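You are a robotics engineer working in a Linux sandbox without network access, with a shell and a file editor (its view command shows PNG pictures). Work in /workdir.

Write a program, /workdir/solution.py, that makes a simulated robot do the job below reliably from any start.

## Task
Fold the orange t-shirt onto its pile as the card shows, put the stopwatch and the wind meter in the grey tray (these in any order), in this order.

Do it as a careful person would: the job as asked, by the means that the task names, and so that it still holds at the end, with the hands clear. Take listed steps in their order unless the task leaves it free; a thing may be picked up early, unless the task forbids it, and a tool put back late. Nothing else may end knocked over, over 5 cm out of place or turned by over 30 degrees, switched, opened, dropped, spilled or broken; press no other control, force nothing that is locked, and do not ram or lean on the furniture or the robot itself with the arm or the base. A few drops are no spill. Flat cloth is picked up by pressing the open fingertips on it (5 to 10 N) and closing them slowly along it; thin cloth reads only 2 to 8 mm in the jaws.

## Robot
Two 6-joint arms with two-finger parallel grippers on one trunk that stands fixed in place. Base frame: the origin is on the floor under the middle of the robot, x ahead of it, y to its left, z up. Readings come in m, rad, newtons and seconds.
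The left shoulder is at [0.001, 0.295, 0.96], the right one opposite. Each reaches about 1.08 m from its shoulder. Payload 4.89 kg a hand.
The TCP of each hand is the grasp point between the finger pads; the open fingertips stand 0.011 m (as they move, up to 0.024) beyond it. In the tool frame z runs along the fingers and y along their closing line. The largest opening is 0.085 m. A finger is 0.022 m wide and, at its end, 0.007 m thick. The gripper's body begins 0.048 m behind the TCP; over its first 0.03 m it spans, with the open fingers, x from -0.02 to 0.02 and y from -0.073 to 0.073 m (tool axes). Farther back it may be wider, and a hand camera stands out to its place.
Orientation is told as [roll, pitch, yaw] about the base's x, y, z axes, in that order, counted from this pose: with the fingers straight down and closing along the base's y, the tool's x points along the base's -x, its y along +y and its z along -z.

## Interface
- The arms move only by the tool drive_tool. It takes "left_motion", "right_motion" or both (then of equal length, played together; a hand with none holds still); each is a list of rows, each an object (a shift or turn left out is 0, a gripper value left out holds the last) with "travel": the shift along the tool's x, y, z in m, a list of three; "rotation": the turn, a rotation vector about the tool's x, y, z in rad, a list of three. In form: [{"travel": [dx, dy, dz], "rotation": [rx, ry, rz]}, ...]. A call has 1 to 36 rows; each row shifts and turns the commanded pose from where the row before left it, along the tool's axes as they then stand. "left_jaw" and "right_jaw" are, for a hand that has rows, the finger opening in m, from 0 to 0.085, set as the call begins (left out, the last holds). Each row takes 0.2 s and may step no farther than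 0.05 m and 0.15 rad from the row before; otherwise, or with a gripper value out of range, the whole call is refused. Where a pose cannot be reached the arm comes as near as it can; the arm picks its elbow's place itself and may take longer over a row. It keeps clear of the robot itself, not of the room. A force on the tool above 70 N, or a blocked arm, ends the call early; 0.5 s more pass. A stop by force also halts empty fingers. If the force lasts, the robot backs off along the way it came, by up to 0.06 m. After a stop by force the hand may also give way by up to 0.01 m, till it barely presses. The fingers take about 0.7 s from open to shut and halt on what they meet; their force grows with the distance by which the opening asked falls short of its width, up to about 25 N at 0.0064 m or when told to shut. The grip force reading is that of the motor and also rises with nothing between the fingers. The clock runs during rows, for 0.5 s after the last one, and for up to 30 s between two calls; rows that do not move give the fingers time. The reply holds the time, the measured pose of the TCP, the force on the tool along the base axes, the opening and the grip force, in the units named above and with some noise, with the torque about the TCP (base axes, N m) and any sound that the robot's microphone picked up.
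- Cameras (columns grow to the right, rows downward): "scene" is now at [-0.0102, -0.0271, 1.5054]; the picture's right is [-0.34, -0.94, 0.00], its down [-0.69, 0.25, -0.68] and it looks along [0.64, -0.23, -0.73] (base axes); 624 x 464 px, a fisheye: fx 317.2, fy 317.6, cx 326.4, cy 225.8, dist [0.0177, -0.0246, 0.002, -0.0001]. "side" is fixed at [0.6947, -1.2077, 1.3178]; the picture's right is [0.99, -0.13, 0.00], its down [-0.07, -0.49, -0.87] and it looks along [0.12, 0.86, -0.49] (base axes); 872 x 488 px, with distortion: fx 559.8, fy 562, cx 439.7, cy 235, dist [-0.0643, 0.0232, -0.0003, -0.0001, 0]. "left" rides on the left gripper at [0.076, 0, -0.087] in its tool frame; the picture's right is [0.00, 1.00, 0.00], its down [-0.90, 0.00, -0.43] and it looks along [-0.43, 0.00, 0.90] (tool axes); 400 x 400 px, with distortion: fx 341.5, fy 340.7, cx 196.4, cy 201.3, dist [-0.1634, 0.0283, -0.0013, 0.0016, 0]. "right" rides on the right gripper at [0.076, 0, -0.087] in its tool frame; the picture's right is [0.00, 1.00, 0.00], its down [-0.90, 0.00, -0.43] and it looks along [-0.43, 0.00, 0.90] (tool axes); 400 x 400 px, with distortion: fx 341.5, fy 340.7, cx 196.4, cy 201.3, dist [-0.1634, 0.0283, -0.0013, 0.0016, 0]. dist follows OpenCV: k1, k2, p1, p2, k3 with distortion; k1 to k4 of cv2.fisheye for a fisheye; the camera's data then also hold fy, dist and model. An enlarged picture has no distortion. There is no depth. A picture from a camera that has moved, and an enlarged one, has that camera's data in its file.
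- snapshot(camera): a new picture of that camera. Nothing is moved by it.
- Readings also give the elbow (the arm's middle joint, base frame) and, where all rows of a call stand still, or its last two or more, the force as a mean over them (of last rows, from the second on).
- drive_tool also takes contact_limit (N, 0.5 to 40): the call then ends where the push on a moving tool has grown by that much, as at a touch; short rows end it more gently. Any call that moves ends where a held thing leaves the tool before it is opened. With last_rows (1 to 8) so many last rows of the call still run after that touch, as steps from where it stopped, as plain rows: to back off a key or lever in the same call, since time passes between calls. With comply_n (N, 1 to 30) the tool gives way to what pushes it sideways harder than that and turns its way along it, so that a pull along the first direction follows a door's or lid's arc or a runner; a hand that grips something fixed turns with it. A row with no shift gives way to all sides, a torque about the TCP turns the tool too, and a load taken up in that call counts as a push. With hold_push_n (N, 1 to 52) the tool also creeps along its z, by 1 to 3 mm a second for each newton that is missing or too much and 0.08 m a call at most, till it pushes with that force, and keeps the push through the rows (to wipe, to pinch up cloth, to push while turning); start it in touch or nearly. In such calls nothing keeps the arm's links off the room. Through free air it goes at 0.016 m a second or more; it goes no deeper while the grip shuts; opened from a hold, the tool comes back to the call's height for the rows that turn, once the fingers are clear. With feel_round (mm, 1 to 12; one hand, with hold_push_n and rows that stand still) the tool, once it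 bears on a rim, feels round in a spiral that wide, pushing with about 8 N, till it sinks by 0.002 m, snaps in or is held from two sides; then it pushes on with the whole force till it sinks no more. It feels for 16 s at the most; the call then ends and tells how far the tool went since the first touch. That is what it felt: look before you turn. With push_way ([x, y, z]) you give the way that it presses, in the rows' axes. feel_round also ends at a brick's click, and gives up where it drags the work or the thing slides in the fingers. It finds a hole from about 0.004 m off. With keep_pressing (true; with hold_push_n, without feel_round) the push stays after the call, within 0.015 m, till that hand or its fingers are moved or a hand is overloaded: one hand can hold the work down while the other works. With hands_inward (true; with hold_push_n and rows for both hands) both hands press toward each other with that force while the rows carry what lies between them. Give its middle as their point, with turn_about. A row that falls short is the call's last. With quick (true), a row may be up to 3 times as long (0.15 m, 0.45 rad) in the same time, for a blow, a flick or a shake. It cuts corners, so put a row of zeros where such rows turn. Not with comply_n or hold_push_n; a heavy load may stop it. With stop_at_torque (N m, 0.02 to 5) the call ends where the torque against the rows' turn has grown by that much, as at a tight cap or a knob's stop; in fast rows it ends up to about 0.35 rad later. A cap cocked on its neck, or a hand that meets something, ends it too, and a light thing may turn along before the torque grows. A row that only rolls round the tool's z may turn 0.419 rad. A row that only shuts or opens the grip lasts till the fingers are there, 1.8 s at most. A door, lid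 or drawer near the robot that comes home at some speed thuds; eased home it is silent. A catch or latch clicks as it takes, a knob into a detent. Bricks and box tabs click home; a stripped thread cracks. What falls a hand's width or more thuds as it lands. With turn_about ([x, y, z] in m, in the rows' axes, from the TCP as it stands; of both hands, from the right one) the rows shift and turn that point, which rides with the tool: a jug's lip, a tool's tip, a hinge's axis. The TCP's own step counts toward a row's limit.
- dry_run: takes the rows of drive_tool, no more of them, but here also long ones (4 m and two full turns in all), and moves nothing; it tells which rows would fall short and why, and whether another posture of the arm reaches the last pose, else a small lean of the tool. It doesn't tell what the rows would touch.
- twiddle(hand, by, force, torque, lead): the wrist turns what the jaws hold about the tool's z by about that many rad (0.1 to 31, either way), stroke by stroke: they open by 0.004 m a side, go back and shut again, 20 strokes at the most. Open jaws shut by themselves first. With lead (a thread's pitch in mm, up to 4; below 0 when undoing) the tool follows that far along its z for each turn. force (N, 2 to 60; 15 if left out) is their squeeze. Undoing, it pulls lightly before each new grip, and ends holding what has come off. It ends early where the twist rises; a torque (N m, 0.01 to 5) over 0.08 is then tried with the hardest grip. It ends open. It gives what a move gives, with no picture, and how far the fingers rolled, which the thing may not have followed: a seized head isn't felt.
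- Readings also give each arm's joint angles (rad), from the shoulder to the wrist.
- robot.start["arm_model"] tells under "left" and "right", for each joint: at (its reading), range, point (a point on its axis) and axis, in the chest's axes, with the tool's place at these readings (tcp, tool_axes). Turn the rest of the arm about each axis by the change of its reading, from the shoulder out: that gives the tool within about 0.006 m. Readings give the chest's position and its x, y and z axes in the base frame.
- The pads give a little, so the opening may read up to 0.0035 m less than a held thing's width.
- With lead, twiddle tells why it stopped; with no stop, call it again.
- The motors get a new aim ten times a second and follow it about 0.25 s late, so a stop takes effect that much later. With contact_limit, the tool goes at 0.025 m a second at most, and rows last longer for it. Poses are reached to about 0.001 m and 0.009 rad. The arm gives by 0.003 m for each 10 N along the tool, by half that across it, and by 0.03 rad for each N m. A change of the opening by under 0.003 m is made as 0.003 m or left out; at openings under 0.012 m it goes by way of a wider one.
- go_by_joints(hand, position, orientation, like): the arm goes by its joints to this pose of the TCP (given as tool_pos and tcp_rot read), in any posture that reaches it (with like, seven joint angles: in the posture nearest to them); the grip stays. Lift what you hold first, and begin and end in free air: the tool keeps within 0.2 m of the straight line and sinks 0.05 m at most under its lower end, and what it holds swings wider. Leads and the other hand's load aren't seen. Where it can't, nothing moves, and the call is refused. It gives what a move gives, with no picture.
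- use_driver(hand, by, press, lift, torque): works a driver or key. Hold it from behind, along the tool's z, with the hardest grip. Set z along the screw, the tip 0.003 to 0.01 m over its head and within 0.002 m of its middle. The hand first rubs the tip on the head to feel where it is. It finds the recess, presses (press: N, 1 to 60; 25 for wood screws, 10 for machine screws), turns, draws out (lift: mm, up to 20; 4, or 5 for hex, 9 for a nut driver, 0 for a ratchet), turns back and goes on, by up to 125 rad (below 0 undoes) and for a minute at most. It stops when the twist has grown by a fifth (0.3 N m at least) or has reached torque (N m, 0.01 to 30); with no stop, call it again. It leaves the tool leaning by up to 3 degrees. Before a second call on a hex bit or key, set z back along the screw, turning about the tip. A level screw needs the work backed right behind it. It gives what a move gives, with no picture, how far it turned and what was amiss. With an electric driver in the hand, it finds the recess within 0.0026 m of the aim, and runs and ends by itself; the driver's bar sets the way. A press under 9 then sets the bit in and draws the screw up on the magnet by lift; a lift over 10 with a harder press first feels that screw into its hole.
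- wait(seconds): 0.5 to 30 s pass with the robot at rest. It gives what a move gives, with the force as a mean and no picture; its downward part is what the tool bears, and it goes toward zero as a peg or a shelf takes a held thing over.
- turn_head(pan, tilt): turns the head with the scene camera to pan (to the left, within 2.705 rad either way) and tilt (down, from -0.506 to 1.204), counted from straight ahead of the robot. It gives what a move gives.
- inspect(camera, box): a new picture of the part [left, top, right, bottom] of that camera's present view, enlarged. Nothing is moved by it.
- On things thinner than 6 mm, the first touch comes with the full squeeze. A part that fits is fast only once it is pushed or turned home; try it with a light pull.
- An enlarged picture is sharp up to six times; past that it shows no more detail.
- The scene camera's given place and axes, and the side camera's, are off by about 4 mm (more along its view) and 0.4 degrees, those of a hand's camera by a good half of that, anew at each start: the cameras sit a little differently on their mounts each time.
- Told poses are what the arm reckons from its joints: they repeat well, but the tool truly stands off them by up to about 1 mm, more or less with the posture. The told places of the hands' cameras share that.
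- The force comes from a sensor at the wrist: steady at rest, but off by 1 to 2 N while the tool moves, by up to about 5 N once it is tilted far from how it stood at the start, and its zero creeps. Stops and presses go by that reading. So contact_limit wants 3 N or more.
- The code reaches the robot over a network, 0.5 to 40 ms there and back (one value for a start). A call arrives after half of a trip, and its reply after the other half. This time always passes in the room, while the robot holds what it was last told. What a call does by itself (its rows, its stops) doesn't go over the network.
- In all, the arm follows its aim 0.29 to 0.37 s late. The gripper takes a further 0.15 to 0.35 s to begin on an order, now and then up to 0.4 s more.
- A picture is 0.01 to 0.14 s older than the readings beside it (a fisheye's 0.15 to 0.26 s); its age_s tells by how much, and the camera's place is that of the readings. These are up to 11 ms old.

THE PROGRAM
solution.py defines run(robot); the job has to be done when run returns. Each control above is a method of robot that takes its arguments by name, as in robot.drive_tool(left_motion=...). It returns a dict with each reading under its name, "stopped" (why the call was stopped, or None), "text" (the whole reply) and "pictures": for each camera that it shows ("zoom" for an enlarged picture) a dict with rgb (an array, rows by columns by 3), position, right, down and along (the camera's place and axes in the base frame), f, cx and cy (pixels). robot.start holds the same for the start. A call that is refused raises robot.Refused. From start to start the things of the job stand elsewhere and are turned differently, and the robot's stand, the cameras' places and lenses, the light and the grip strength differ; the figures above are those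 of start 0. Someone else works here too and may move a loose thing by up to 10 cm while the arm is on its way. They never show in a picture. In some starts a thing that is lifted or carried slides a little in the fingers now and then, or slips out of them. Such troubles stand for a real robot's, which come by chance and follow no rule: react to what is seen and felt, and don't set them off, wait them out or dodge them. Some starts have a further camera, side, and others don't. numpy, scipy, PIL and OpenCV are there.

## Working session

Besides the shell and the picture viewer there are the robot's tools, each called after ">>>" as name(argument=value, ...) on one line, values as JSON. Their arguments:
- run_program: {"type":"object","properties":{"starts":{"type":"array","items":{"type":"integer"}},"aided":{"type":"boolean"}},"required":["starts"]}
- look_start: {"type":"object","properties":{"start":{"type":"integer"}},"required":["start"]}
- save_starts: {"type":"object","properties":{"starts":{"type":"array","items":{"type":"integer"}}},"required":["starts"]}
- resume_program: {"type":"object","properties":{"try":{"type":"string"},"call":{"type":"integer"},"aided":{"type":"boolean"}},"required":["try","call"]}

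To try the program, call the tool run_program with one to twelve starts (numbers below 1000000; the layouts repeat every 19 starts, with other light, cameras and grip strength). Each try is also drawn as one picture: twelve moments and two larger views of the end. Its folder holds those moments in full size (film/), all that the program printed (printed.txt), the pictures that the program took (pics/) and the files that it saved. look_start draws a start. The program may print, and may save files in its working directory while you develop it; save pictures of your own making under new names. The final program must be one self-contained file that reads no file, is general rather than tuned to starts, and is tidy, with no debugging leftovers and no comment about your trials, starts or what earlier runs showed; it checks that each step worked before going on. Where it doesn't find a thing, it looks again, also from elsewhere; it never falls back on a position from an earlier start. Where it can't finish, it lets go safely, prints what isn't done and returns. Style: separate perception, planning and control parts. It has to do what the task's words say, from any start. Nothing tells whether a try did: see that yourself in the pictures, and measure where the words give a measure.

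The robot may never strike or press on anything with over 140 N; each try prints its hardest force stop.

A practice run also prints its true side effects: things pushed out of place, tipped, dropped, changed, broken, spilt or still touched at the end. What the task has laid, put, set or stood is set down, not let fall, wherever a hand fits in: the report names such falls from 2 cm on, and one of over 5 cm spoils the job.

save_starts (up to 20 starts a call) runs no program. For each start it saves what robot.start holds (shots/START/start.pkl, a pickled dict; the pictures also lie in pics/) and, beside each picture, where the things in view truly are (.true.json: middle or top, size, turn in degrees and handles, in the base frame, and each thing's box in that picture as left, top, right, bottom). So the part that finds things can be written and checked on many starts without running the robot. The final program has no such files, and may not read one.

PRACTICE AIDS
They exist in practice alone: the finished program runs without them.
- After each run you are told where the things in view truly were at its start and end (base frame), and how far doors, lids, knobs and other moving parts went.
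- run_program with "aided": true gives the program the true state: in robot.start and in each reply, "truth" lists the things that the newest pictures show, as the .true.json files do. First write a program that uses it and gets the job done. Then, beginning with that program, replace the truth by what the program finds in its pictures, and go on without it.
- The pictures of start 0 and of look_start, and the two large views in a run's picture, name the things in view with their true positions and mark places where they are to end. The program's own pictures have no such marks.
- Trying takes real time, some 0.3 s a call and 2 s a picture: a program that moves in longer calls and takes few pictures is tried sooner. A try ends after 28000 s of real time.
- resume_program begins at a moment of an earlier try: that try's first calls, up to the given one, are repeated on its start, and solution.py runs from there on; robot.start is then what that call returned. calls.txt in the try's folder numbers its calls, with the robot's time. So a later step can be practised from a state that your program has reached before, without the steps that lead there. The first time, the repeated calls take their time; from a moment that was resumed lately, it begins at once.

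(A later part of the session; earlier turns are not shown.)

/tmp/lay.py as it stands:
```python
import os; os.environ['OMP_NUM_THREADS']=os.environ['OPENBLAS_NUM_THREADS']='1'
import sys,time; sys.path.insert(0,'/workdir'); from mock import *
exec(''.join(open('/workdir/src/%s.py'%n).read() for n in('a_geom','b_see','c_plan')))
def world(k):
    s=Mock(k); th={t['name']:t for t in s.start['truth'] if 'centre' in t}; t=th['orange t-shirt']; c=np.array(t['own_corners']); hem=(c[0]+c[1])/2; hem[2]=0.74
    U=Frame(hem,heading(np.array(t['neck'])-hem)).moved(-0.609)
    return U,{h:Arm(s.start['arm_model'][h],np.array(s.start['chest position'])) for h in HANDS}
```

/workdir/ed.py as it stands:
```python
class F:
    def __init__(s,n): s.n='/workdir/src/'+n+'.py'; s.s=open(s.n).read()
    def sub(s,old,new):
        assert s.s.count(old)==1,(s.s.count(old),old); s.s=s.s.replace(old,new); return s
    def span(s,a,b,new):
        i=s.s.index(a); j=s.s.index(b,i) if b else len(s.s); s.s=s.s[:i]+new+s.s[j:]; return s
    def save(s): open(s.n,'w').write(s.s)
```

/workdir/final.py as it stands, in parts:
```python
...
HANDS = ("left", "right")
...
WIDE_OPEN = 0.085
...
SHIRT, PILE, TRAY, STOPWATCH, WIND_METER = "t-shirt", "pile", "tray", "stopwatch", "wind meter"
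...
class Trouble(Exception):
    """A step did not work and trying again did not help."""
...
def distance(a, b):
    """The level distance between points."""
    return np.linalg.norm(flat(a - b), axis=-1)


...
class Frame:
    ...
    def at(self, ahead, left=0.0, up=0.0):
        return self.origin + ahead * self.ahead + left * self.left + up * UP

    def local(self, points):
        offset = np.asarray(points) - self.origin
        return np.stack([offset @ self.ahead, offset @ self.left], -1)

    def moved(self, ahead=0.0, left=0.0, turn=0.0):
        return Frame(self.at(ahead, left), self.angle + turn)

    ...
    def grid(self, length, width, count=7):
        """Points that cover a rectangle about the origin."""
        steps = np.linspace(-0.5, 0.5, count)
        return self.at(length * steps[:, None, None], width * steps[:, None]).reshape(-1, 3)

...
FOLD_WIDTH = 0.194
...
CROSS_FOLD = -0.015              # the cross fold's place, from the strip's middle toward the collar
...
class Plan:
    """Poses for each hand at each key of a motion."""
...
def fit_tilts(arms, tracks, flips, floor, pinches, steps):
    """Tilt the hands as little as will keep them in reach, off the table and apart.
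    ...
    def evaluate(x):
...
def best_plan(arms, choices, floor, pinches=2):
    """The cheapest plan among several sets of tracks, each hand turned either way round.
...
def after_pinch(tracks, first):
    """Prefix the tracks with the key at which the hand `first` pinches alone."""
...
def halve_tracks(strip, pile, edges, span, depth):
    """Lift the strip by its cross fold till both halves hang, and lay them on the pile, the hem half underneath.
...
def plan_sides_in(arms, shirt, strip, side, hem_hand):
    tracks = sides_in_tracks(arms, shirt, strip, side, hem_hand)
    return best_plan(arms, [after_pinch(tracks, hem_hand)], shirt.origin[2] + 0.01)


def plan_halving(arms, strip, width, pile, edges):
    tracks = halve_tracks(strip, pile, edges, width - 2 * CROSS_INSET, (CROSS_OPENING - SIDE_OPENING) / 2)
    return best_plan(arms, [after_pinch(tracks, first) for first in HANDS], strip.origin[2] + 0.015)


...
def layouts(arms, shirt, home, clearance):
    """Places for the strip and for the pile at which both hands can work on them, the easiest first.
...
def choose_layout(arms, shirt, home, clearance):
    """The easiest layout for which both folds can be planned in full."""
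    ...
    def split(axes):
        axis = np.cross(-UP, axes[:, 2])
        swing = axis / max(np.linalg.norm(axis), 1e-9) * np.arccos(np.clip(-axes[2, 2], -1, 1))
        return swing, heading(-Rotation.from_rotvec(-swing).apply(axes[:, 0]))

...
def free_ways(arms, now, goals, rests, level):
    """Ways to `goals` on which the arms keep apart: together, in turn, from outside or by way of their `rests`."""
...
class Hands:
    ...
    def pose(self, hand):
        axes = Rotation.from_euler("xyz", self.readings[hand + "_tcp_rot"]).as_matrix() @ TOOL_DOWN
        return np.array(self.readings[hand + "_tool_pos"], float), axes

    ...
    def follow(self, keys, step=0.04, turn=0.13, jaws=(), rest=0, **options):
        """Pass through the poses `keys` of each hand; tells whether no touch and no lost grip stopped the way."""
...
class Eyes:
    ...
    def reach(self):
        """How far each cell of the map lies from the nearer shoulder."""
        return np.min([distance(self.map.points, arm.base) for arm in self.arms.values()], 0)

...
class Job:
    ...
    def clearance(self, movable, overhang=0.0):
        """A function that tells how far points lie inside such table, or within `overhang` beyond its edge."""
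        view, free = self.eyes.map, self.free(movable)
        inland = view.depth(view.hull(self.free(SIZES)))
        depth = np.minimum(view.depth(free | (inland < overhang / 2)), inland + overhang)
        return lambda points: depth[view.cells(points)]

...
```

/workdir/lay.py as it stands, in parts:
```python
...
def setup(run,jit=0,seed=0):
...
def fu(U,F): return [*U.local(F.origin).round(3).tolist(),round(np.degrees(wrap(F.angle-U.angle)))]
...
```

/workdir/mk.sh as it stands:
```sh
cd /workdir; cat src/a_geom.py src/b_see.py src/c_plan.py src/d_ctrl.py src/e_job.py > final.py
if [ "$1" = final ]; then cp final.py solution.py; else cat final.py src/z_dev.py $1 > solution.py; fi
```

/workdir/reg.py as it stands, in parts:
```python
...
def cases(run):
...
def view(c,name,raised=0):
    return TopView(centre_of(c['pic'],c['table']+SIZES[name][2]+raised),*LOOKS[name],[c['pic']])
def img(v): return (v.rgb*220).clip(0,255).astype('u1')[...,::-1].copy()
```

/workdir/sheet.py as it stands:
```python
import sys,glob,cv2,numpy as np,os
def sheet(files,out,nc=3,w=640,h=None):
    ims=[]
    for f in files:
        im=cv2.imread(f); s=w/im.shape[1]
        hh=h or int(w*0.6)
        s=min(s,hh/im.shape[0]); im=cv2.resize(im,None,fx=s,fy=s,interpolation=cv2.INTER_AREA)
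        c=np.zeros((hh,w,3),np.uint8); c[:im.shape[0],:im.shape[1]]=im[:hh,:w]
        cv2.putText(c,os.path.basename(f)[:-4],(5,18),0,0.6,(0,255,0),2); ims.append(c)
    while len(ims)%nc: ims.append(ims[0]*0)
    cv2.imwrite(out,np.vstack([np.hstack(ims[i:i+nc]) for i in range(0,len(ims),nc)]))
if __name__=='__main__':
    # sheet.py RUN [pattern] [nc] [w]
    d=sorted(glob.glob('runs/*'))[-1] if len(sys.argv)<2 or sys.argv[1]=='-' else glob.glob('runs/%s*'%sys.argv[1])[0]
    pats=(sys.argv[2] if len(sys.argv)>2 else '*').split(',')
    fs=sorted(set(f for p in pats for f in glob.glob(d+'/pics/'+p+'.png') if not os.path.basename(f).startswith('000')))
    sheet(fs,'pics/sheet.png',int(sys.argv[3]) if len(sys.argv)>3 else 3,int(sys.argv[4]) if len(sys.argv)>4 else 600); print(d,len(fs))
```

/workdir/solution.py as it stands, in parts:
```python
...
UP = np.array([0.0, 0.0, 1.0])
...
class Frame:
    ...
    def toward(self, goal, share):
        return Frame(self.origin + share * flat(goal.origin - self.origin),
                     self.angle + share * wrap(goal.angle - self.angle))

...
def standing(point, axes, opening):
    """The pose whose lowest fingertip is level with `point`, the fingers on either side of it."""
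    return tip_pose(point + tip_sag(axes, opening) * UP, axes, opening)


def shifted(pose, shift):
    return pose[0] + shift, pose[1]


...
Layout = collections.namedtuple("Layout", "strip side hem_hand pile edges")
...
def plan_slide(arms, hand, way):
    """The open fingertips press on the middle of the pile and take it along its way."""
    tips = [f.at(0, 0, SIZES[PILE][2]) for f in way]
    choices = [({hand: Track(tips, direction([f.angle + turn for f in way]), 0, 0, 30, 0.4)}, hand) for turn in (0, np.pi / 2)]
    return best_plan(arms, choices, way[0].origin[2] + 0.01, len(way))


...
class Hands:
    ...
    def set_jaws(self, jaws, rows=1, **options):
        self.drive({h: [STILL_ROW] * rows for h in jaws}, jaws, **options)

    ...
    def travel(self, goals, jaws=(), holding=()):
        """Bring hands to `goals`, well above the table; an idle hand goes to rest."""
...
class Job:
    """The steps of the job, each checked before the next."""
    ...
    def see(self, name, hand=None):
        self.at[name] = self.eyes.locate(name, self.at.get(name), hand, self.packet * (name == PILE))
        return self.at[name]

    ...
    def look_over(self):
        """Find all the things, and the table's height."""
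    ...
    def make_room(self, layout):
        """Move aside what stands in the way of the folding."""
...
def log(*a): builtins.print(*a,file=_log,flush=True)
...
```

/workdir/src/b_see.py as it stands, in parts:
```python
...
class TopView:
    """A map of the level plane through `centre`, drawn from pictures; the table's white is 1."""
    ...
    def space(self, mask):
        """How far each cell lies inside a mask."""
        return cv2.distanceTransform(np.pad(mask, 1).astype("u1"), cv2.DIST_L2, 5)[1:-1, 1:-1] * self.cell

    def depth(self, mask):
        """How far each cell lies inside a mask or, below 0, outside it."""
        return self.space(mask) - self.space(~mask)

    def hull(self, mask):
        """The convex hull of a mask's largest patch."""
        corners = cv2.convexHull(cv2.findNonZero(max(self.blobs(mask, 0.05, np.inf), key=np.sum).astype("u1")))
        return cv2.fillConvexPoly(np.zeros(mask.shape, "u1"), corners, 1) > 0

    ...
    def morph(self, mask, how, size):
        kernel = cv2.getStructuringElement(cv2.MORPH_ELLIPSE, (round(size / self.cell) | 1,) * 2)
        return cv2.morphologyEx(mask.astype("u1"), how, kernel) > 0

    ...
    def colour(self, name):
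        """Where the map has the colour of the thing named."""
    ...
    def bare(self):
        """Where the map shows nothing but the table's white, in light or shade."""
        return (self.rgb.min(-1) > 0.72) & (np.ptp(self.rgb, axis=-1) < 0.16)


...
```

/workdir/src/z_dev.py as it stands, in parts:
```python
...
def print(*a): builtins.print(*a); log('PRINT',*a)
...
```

```bash
cd /workdir && cat > /tmp/e.py <<'EOF'
from ed import F
f=F('c_plan')
f.sub('''    def __init__(self, tracks, axes, flips, cost, slack):
        self.tips = {h: tracks[h].tips for h in tracks}
        self.axes, self.flips, self.cost, self.slack = axes, flips, cost, slack
''','''    def __init__(self, tracks, axes, flips, tilts, cost, slack):
        self.tips = {h: tracks[h].tips for h in tracks}
        self.axes, self.flips, self.tilts, self.cost, self.slack = axes, flips, tilts, cost, slack
''')
f.sub('''def fit_tilts(arms, tracks, flips, floor, pinches, steps):''','''def fit_tilts(arms, tracks, flips, floor, pinches, steps, start=None):''')
f.sub('''    x = least_squares(residuals, want.ravel(), jacobian, max_nfev=steps, ftol=2e-3).x
    _, axes, slack = evaluate(x)
    return Plan(tracks, axes, flips, 0.5''','''    x = least_squares(residuals, SC * want.ravel() if start is None else start, jacobian, max_nfev=steps, ftol=2e-3).x
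    _, axes, slack = evaluate(x)
    return Plan(tracks, axes, flips, x, 0.5''')
f.save()
EOF
PYTHONPATH=. python3 /tmp/e.py; cat > /tmp/l3.py <<'EOF'
import os,sys; os.chdir('/workdir'); __name__='x'; exec(open('lay.py').read())
J,U=setup(sys.argv[1]); arms=J.arms
def F(u,v,a): f=U.moved(u,v,np.radians(a)); f.origin[2]=0.74; return f
strip=F(0.776,-0.208,62)
for u,v,a in [(0.71,0.225,90),(0.68,0.225,90),(0.68,0.255,90)]:
  for SC in (1,0.6,0.3):
    tracks=halve_tracks(strip,F(u,v,a),('left','right'),0.104,0.012); o=[]; t0=time.process_time()
    t,_=after_pinch(tracks,'left')
    for fl in itertools.product((1,-1),repeat=2):
            p=fit_tilts(arms,t,dict(zip(t,fl)),0.755,2,30); o.append('%5.1f'%p.cost)
    print((u,v,a),SC,*o,'cpu %.0f'%(time.process_time()-t0),flush=True)
EOF
export OMP_NUM_THREADS=1 OPENBLAS_NUM_THREADS=1; python3 /tmp/l3.py runs/023_start13 > /tmp/a0 & python3 /tmp/l3.py runs/023_start8 > /tmp/a1; wait; cat /tmp/a0 /tmp/a1
```

```text
(0.71, 0.225, 90) 1   8.2   0.7   8.8   7.5 cpu 5
(0.71, 0.225, 90) 0.6   0.9   0.7   9.6   1.2 cpu 4
(0.71, 0.225, 90) 0.3   8.6   0.6  45.9   4.6 cpu 5
(0.68, 0.225, 90) 1   0.7   0.5 164.1  26.7 cpu 4
(0.68, 0.225, 90) 0.6   0.6   0.6   2.5   1.3 cpu 6
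(0.68, 0.225, 90) 0.3   0.9   0.8 547.3   0.6 cpu 6
(0.68, 0.255, 90) 1   0.8   0.7   0.9  69.2 cpu 5
(0.68, 0.255, 90) 0.6   0.8   0.7   2.9   8.4 cpu 4
(0.68, 0.255, 90) 0.3   0.9   0.7   2.1 161.5 cpu 6
(0.71, 0.225, 90) 1   2.5   1.0 111.0  94.1 cpu 5
(0.71, 0.225, 90) 0.6   1.0  59.6 134.9   0.9 cpu 4
(0.71, 0.225, 90) 0.3   1.3   1.9 200.2   3.0 cpu 5
(0.68, 0.225, 90) 1   1.0   0.9 192.3   1.3 cpu 5
(0.68, 0.225, 90) 0.6   0.7   1.1   5.6 231.5 cpu 4
(0.68, 0.225, 90) 0.3   1.4   1.0 933.3 228.9 cpu 5
(0.68, 0.255, 90) 1 181.7 126.3   4.6 181.7 cpu 4
(0.68, 0.255, 90) 0.6 199.5 329.4 687.7 179.0 cpu 4
(0.68, 0.255, 90) 0.3   1.8   2.7   2.3 194.5 cpu 6
```

```bash
cd /workdir && cat > /tmp/e.py <<'EOF'
from ed import F
f=F('c_plan')
f.sub('''def fit_tilts(arms, tracks, flips, floor, pinches, steps, start=None):
    """Tilt the hands as little as will keep them in reach, off the table and apart.

''','''def fit_tilts(arms, tracks, flips, floor, pinches, steps, start=1.0):
    """Tilt the hands as little as will keep them in reach, off the table and apart.

    The search begins at the tilts `start`, or at that share of those wanted.
''')
f.sub('''    x = least_squares(residuals, SC * want.ravel() if start is None else start, jacobian''','''    x = least_squares(residuals, start * want.ravel() if np.isscalar(start) else start, jacobian''')
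f.span('''def best_plan(arms''','''def after_pinch''','''def best_plan(arms, choices, floor, pinches=2, like=None):
    """The cheapest plan among several sets of tracks, each hand turned either way round; or an easy one `like` another.

    A choice is (tracks, first). With two hands, key 0 is the pinch of the hand
    `first` and key 1 that of the other, for which the first may lean aside.
    """
    def fit(tracks, first, flips, start):
        plan = fit_tilts(arms, tracks, flips, floor, pinches, 40, start)
        plan.first = first
        return plan

    plans = [fit(tracks, first, like.flips, like.tilts) for tracks, first in choices if like and first == like.first]
    if plans and plans[0].easy:
        return plans[0]
    trials = []
    for tracks, first in choices:
        usable = []
        for h, track in tracks.items():
            alone = [fit_tilts(arms, {h: track}, {h: flip}, floor, pinches, 8) for flip in (1, -1)]
            least = min(plan.cost for plan in alone)
            usable.append([plan.flips[h] for plan in alone if plan.cost < 2 * least + 1])
        for flips in itertools.product(*usable):
            flips = dict(zip(tracks, flips))
            trials.append((fit_tilts(arms, tracks, flips, floor, pinches, 6).cost, tracks, first, flips))
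    trials.sort(key=lambda trial: trial[0])
    for start in (1.0, 0.5):
        plans += [fit(*trial[1:], start) for trial in trials[:3]]
        if any(plan.easy for plan in plans):
            break
    return min(plans, key=lambda plan: plan.cost)


''')
f.sub('''def plan_sides_in(arms, shirt, strip, side, hem_hand):''','''def plan_sides_in(arms, shirt, strip, side, hem_hand, like=None):''')
f.sub('''[after_pinch(tracks, hem_hand)], shirt.origin[2] + 0.01)''','''[after_pinch(tracks, hem_hand)], shirt.origin[2] + 0.01, like=like)''')
f.sub('''def plan_halving(arms, strip, width, pile, edges):''','''def plan_halving(arms, strip, width, pile, edges, like=None):''')
f.sub('''for first in HANDS], strip.origin[2] + 0.015)''','''for first in HANDS], strip.origin[2] + 0.015, like=like)''')
f.sub('''"strip side hem_hand pile edges")''','''"strip side hem_hand pile edges sides_in halving", defaults=(None, None))''')
f.sub('''    turns = np.radians([0, 30, -30, 45, -45, 60, -60, 75, -75, 90, -90])
''','''    turns = np.radians(np.arange(-90, 91, 7.5))
''')
f.sub('''[strip.at(CROSS_FOLD, y)], 1.01)''','''[strip.at(CROSS_FOLD, y)], 1.0)''')
f.sub('''itertools.product(turns, np.arange(0, 0.33, 0.015)''','''itertools.product(turns[::2], np.arange(0, 0.33, 0.015)''')
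f.sub('''np.array([[-0.1], [0.136]])''','''np.array([[-0.22], [0.136]])''')
f.sub('''sorted(options, key=lambda option: option[0])[:600] for options''','''sorted(options, key=lambda option: option[0])[:1500] for options''')
f.span('''    sides, halves = {}, {}''','''    raise Trouble("there is no place where both''','''    sides, halves = {}, {}
    for layout in layouts(arms, shirt, home, clearance):
        first, second = layout[:3], layout[3:5]
        if first not in sides and second not in halves:
            sides[first] = plan_sides_in(arms, shirt, *first)
        if second not in halves and sides[first].easy:
            halves[second] = plan_halving(arms, layout.strip, FOLD_WIDTH, *second)
            if halves[second].easy:
                return layout._replace(sides_in=sides[first], halving=halves[second])
        if len(sides) + len(halves) > 40:
            break
''')
f.save()
f=F('e_job')
f.sub('''layout.side, layout.hem_hand)''','''layout.side, layout.hem_hand, layout.sides_in)''')
f.sub('''pile, layout.edges)''','''pile, layout.edges, layout.halving)''')
f.sub('''plan.slack > -0.004 and distance(pile.origin''','''plan.slack > -0.006 and distance(pile.origin''')
f.save()
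EOF
PYTHONPATH=. python3 /tmp/e.py; cat > /tmp/l4.py <<'EOF'
import os,sys; os.chdir('/workdir'); __name__='x'; exec(open('lay.py').read())
for spec in sys.argv[1:]:
  run,seed=spec.split(':'); seed=int(seed)
  J,U=setup('runs/023_start'+run,0.003*(seed>0),seed); t0=time.process_time()
  try:
    L=choose_layout(J.arms,J.at[SHIRT],J.at[PILE],J.clearance(J.at)); t1=time.process_time()
    o=[]
    for d in ((0,-0.022*-L.side,0.087),(0.005,0.01,-0.04)):
        p=plan_halving(J.arms,L.strip.moved(*d),0.19,L.pile.moved(0.006,0.004,0.07),L.edges,L.halving); o.append('%.1f/%.3f'%(p.cost,p.slack))
    print(spec,fu(U,L.strip),L.side,L.hem_hand,fu(U,L.pile),L.edges,'%.1f %.1f'%(L.sides_in.cost,L.halving.cost),'cpu %.0f'%(t1-t0),'replan',*o,flush=True)
  except Trouble as e: print(spec,e,flush=True)
EOF
export OMP_NUM_THREADS=1 OPENBLAS_NUM_THREADS=1; python3 /tmp/l4.py 13:0 13:1 13:2 13:3 4:0 17:0 > /tmp/a0 2>&1 & python3 /tmp/l4.py 8:0 8:1 8:2 8:3 0:0 7:1 > /tmp/a1 2>&1; wait; cat /tmp/a0 /tmp/a1
```

```text
13:0 [0.773, -0.264, -52] -1 right [0.738, 0.169, -76] ('right', 'left') 0.6 2.4 cpu 17 replan 2.2/-0.000 2.0/-0.001
13:1 [0.76, -0.192, -52] 1 right [0.726, 0.258, -76] ('right', 'left') 1.1 3.3 cpu 23 replan 2.5/-0.000 3.0/-0.000
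13:2 [0.773, -0.266, -53] -1 right [0.736, 0.173, -76] ('right', 'left') 0.6 1.7 cpu 15 replan 1.6/-0.000 1.7/-0.001
13:3 [0.765, -0.272, -52] -1 right [0.747, 0.17, -76] ('right', 'left') 0.6 2.2 cpu 16 replan 1.8/-0.000 1.8/-0.000
4:0 [0.852, 0.102, 7] -1 left [0.812, 0.405, 0] ('right', 'left') 1.7 0.3 cpu 12 replan 0.3/-0.000 0.3/-0.000
17:0 [0.852, 0.137, 7] 1 left [0.84, 0.414, 0] ('right', 'left') 0.5 0.3 cpu 11 replan 0.4/-0.000 0.4/-0.000
8:0 [0.792, -0.208, 60] -1 right [0.68, 0.195, 90] ('left', 'right') 1.0 0.5 cpu 28 replan 1.1/-0.002 0.5/-0.000
8:1 [0.793, -0.206, 60] -1 right [0.712, 0.224, 90] ('left', 'right') 1.1 0.9 cpu 11 replan 1.7/-0.003 0.8/-0.000
8:2 [0.791, -0.209, 60] -1 right [0.693, 0.169, 75] ('left', 'right') 1.0 1.0 cpu 13 replan 1.4/-0.002 1.0/-0.002
8:3 [0.676, -0.183, 90] -1 right [0.704, 0.227, 90] ('left', 'right') 1.0 0.9 cpu 9 replan 0.8/-0.000 0.8/-0.000
0:0 [0.852, 0.032, 7] -1 left [0.783, 0.409, 0] ('right', 'left') 0.9 0.3 cpu 13 replan 0.4/-0.000 0.3/-0.000
7:1 [0.853, 0.104, 8] -1 left [0.808, 0.403, 1] ('right', 'left') 1.4 0.3 cpu 12 replan 0.4/-0.000 0.3/-0.000
```

```bash
cd /workdir && python3 -c "
from sheet import sheet
import glob
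sheet(['runs/023_start8/m_20_fold.png','runs/023_start8/m_23_fold.png','runs/023_start8/m_07_map.png']+sorted(glob.glob('runs/023_start8/film/0[5-7]*')),'/tmp/s.png',3,560,460)"; grep -E "^(lay_cloth|set_jaws<pinch|pinch)" runs/023_start8/log.txt | cut -c1-200
```

```text
pinch<pinch_both t=214.6 r=474 |l [0.907, 0.59, 0.767] F[-0.8, -0.9, 1.3] op 0.0364 g 0 |r [0.602, 0.286, 0.767] F[0.3, 0.5, 0.0] op 0.0360 g 0 
set_jaws<pinch t=220.4 r=574 |l [0.907, 0.59, 0.767] F[-1.6, -0.3, 5.1] op 0.0073 g 2 |r [0.602, 0.286, 0.766] F[1.0, 1.4, 6.4] op 0.0038 g 24 
lay_cloth<fold_sides t=225.5 r=658 |r [0.933, 0.124, 1.14] F[0.8, 0.6, -0.8] op 0.0035 g 24 |l [0.837, 0.55, 1.151] F[0.4, -0.8, -0.4] op 0.0035 g 24 
lay_cloth<fold_sides t=228.6 r=697 |r [0.729, 0.073, 0.959] F[0.2, 1.0, -0.7] op 0.0035 g 24 |l [0.625, 0.493, 0.962] F[0.3, -0.6, 0.4] op 0.0035 g 24 
lay_cloth<fold_sides t=231.8 r=731 |r [0.929, 0.123, 0.774] F[-0.7, 0.6, 0.0] op 0.0035 g 24 |l [0.838, 0.551, 0.777] F[-0.3, -0.4, 1.2] op 0.0035 g 24 
lay_cloth<fold_sides t=235.2 r=754 |r [0.961, 0.133, 0.865] F[0.2, -0.7, -1.0] op 0.0185 g 0 |l [0.87, 0.559, 0.874] F[0.2, -0.1, 0.9] op 0.0175 g 0 
pinch<pinch_both t=289.9 r=852 |l [0.878, 0.339, 0.768] F[-0.4, 0.0, 1.9] op 0.0605 g 0 |r [0.767, 0.3, 0.769] F[0.1, 0.1, -0.5] op 0.0605 g 0 
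set_jaws<pinch t=292.7 r=906 |l [0.878, 0.34, 0.77] F[0.4, -0.3, 5.8] op 0.0077 g 19 |r [0.77, 0.301, 0.769] F[0.5, -0.9, 7.5] op 0.0077 g 19 
lay_cloth<fold_onto_pile t=293.9 r=931 |l [0.877, 0.341, 0.81] F[-1.4, -0.3, 1.1] op 0.0073 g 19 |r [0.763, 0.297, 0.806] F[1.3, 0.5, -1.1] op 0.0077 g 17 
lay_cloth<fold_onto_pile t=300.8 r=1060 |l [0.384, 0.661, 1.082] F[-1.0, -1.9, 0.5] op 0.0073 g 19 |r [0.305, 0.563, 1.079] F[0.8, 2.4, 0.3] op 0.0073 g 17 
lay_cloth<fold_onto_pile t=305.4 r=1156 |l [0.569, 0.485, 0.81] F[1.1, -0.5, 2.3] op 0.0073 g 18 |r [0.486, 0.398, 0.815] F[0.1, 1.1, 0.2] op 0.0073 g 17 
lay_cloth<fold_onto_pile t=308.5 r=1197 |l [0.608, 0.45, 0.899] F[1.3, 0.2, 1.4] op 0.0241 g 0 |r [0.522, 0.361, 0.899] F[0.0, -0.1, -1.1] op 0.0241 g 0 
```

View /tmp/s.png

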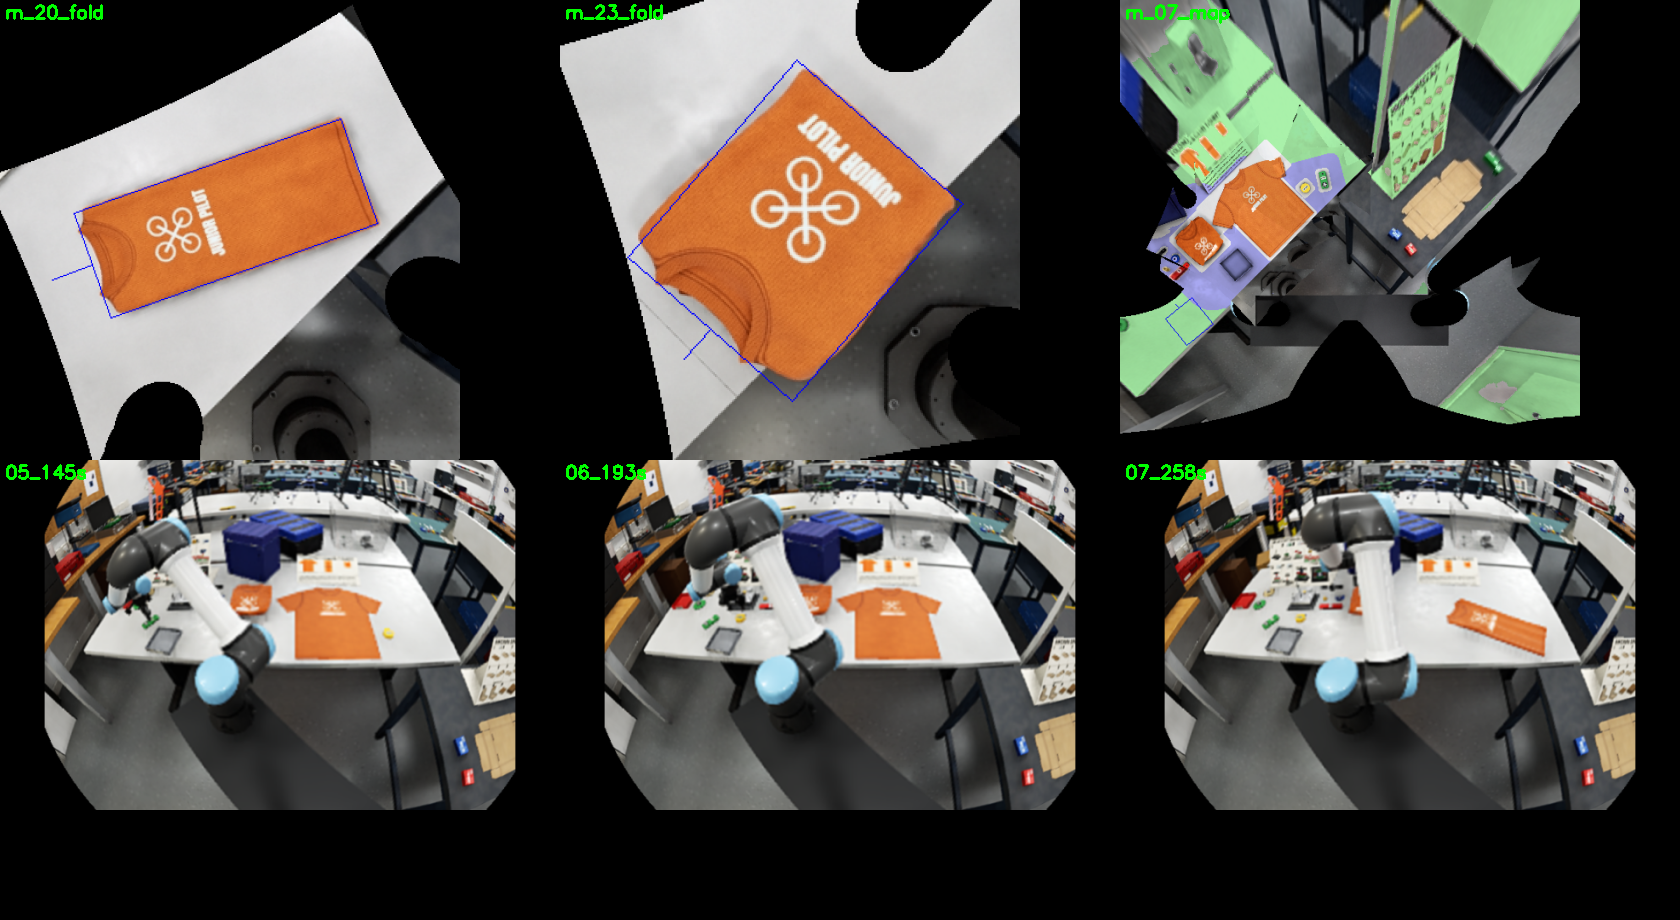

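```bash
cd /workdir && cat > /tmp/e.py <<'EOF'
from ed import F
f=F('c_plan')
f.sub('''        if clearance(strip.grid(length, FOLD_WIDTH)).min() < -0.02:
            continue
''','''        room = clearance(strip.grid(length, FOLD_WIDTH))
        if room.min() < -0.02:
            continue
''')
f.sub('''                    cost = np.square(starts[side, hem] + strains).sum() + abs(turn) + 2 * abs(left) + 5 * ahead
                    strips.append((cost, strip, side, hem, edges))
''','''                    cost = np.square(starts[side, hem] + strains).sum() + np.sqrt(abs(turn)) + 2 * abs(left) + 5 * ahead
                    strips.append((cost + 8 * np.mean(room < 0.015), strip, side, hem, edges))
''')
f.sub('''        pile = home.moved(-ahead, left, turn)
''','''        pile = home.moved(-ahead, left, turn)
        if pile.local(home.origin)[0] < 0:       # it cannot be pushed home backward
            continue
''')
f.sub('''    slant = 0.17 * max(ahead, 0)
    if abs(left) > slant + 0.007 or abs(turn) > 0.1:
''','''    slant = 0.17 * max(ahead, 0)
    if abs(left) > slant + 0.016 or abs(turn) > 0.15:
''')
f.sub('''if ahead > 0.006 and abs(turn) < 0.4''','''if ahead > 0.012 and abs(turn) < 0.4''')
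f.sub('''def halve_tracks(strip, pile, edges, span, depth):''','''def halve_tracks(strip, pile, edges, span, depth):''')
f.save()
f=F('d_ctrl')
f.sub('''        now = {h: self.pose(h) for h in HANDS}
        goals = {h: goals.get(h, self.rests[h]) for h in HANDS if h not in holding}
        ways = (free_ways(self.arms, now, goals, self.rests, self.table + 0.13)
                or free_ways(self.arms, now, goals, self.rests, self.table + 0.06))
        if ways is None:
            raise Trouble("the arms are in each other's way")
        arrived = self.follow(ways, 0.049, 0.145, {**dict.fromkeys(ways, WIDE_OPEN), **dict(jaws)}, rest=1)
        if not arrived or any(np.linalg.norm(self.pose(h)[0] - goals[h][0]) > 0.03 for h in goals):
            raise Trouble("an arm did not get where it was sent")
''','''        goals = {h: goals.get(h, self.rests[h]) for h in HANDS if h not in holding}
        for _ in range(2):
            now = {h: self.pose(h) for h in HANDS}
            ways = (free_ways(self.arms, now, goals, self.rests, self.table + 0.13)
                    or free_ways(self.arms, now, goals, self.rests, self.table + 0.06))
            if ways is None:
                raise Trouble("the arms are in each other's way")
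            if not self.follow(ways, 0.049, 0.145, {**dict.fromkeys(ways, WIDE_OPEN), **dict(jaws)}, rest=1):
                raise Trouble("an arm was stopped on its way")
            if all(np.linalg.norm(self.pose(h)[0] - goals[h][0]) < 0.03 for h in goals):
                return
        raise Trouble("an arm did not get where it was sent")
''')
f.sub('''for pan in (-0.8, 0, 0.8):''','''for pan in (-0.8, 0.8, 0):''')
f.sub('''        table = view.space(view.bare()) > 0.04
        hidden = (view.space(~view.seen) > 0.03) & (view.space(~table) < 0.14) & (np.abs(self.reach() - 0.68) < 0.3)
        spots = view.points[hidden]
''','''        table = view.hull(view.morph(view.bare() | view.colour(SHIRT), cv2.MORPH_CLOSE, 0.025))
        hidden = (view.space(~view.seen) > 0.03) & (view.depth(table) > -0.1) & (np.abs(self.reach() - 0.68) < 0.3)
        spots = view.points[hidden & (view.points[..., 0] > 0.1)]
''')
f.save()
EOF
PYTHONPATH=. python3 /tmp/e.py; export OMP_NUM_THREADS=1 OPENBLAS_NUM_THREADS=1; python3 /tmp/l4.py 13:0 13:1 13:2 13:3 13:4 4:0 17:0 > /tmp/a0 2>&1 & python3 /tmp/l4.py 8:0 8:1 8:2 8:3 8:4 0:0 7:1 > /tmp/a1 2>&1; wait; cat /tmp/a0 /tmp/a1
cat > /tmp/r3.py <<'EOF'
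import os,sys; os.chdir('/workdir'); exec(open('reg.py').read())
ims=[]
for s in (5,6,11,13,8,17):
    pics,C=cases('runs/023_start%d'%s); v=TopView([0.55,0,0.755],1.35,0.005,pics[:3])
    table = v.hull(v.morph(v.bare() | v.colour(SHIRT), cv2.MORPH_CLOSE, 0.025)); im=img(v); im[(v.depth(table)>-0.1)&(v.depth(table)<-0.09)]=(0,255,0); im[(v.depth(table)>0)&(v.depth(table)<0.01)]=(255,0,0)
    im[(v.space(~v.seen) > 0.03) & (v.depth(table) > -0.1)& (v.points[..., 0] > 0.1)]=(0,0,255); ims.append(im[:400])
cv2.imwrite('/tmp/s.png',np.vstack([np.hstack(ims[:3]),np.hstack(ims[3:])]))
EOF
python3 /tmp/r3.py
```

```text
13:0 [0.762, -0.208, 60] -1 right [0.709, 0.229, 89] ('left', 'right') 0.8 0.8 cpu 35 replan 0.6/-0.000 0.6/-0.000
13:1 [0.775, -0.223, 53] -1 right [0.71, 0.198, 89] ('left', 'right') 0.7 0.5 cpu 46 replan 0.5/-0.000 0.5/-0.000
13:2 [0.733, -0.195, 67] -1 right [0.707, 0.233, 89] ('left', 'right') 0.8 0.6 cpu 33 replan 0.6/-0.000 0.5/-0.000
13:3 [0.74, -0.202, 68] -1 right [0.703, 0.231, 89] ('left', 'right') 0.9 0.7 cpu 26 replan 0.6/-0.000 0.6/-0.000
13:4 [0.763, -0.21, 61] -1 right [0.697, 0.227, 90] ('left', 'right') 0.8 0.7 cpu 11 replan 0.5/-0.000 0.5/-0.000
4:0 [0.854, 0.105, 0] -1 left [0.812, 0.405, 0] ('right', 'left') 1.4 0.3 cpu 13 replan 0.3/-0.000 0.3/-0.000
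17:0 [0.854, 0.14, 0] 1 left [0.84, 0.414, 0] ('right', 'left') 0.5 0.4 cpu 10 replan 0.4/-0.000 0.4/-0.000
8:0 [0.792, -0.208, 60] -1 right [0.68, 0.195, 90] ('left', 'right') 1.0 0.5 cpu 16 replan 1.1/-0.002 0.5/-0.000
8:1 [0.793, -0.206, 60] -1 right [0.712, 0.224, 90] ('left', 'right') 1.1 0.9 cpu 11 replan 1.7/-0.003 0.8/-0.000
8:2 [0.791, -0.209, 60] -1 right [0.693, 0.169, 75] ('left', 'right') 1.0 1.0 cpu 12 replan 1.4/-0.002 1.0/-0.002
8:3 [0.77, -0.202, 68] -1 right [0.704, 0.227, 90] ('left', 'right') 1.4 1.0 cpu 9 replan 0.8/-0.000 0.8/-0.000
8:4 [0.778, -0.209, 61] -1 right [0.698, 0.222, 91] ('left', 'right') 0.9 0.8 cpu 12 replan 0.7/-0.000 0.8/-0.001
0:0 [0.854, 0.035, 0] -1 left [0.783, 0.409, 0] ('right', 'left') 0.8 0.3 cpu 12 replan 0.4/-0.000 0.4/-0.000
7:1 [0.855, 0.107, 0] -1 left [0.808, 0.403, 1] ('right', 'left') 1.4 0.3 cpu 11 replan 0.4/-0.000 0.4/-0.000
```

View /tmp/s.png

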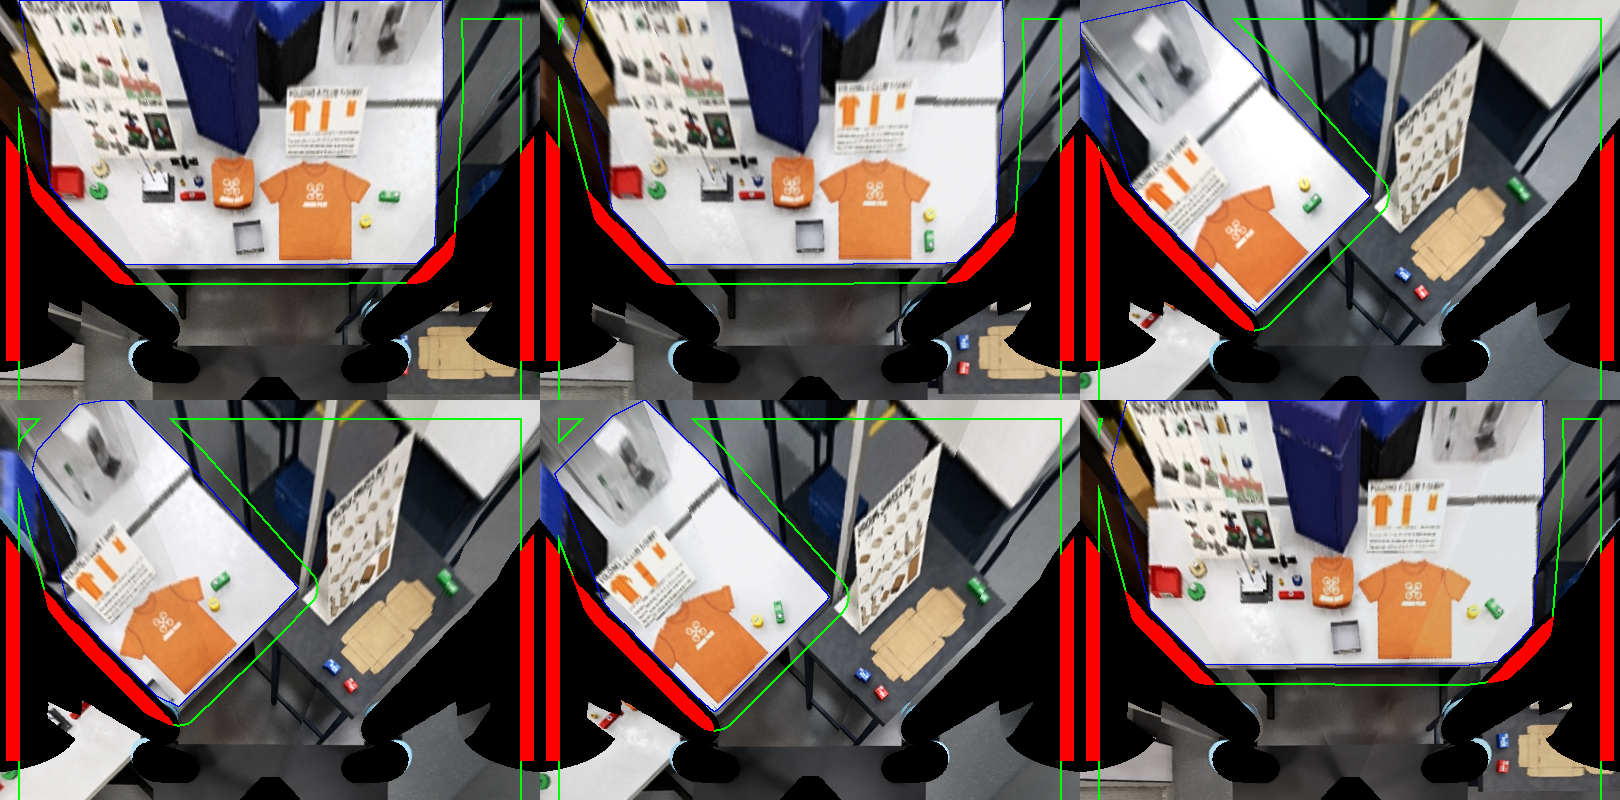

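```bash
cd /workdir && cat > /tmp/e.py <<'EOF'
from ed import F
f=F('d_ctrl')
f.sub('''        hidden = (view.space(~view.seen) > 0.03) & (view.depth(table) > -0.1) & (np.abs(self.reach() - 0.68) < 0.3)
        spots = view.points[hidden & (view.points[..., 0] > 0.1)]
''','''        hidden = (view.space(~view.seen) > 0.03) & view.morph(table, cv2.MORPH_DILATE, 0.2)
        spots = view.points[hidden & (np.abs(self.reach() - 0.68) < 0.3) & (view.points[..., 0] > 0.1)]
''')
f.save()
EOF
PYTHONPATH=. python3 /tmp/e.py; sh mk.sh; cat > exp/e15.py <<'EOF'


def slide2(self, hand, plan, force, step):
    opening = 0.08
    poses = [standing(*key, opening) for key in zip(plan.tips[hand], plan.axes[hand])]
    self.travel({hand: shifted(poses[0], 0.02 * UP)}, {hand: opening})
    self.follow({hand: poses[:1]}, 0.01)
    self.set_jaws({hand: opening}, 5, hold_push_n=force)
    sunk = (self.pose(hand)[0] - poses[0][0]) * UP
    self.follow({hand: [shifted(pose, sunk) for pose in poses[1:]]}, step, 0.09, hold_push_n=force)
    self.follow({hand: [shifted(self.pose(hand), 0.06 * UP)]}, jaws={hand: WIDE_OPEN})
def do(self):
    self.look_over()
    home=self.at[PILE]; layout=Layout(self.at[SHIRT],1,'left',home.moved(-0.16),HANDS)
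    self.make_room(layout)
    for force,step in ((15,0.02),(15,0.005),(8,0.02),(25,0.02),(15,0.02)):
        for goal in (layout.pile,home):
            pile=self.at[PILE]; log('SLIDE',force,step)
            slide2(self.hands,'left',plan_slide(self.arms,'left',[pile.toward(goal,s) for s in np.linspace(0,1,4)]),force,step)
            self.at[PILE]=goal; self.see(PILE,'left')
Job.do=do
EOF
cat exp/e15.py >> solution.py
```

```text
(no output)
```

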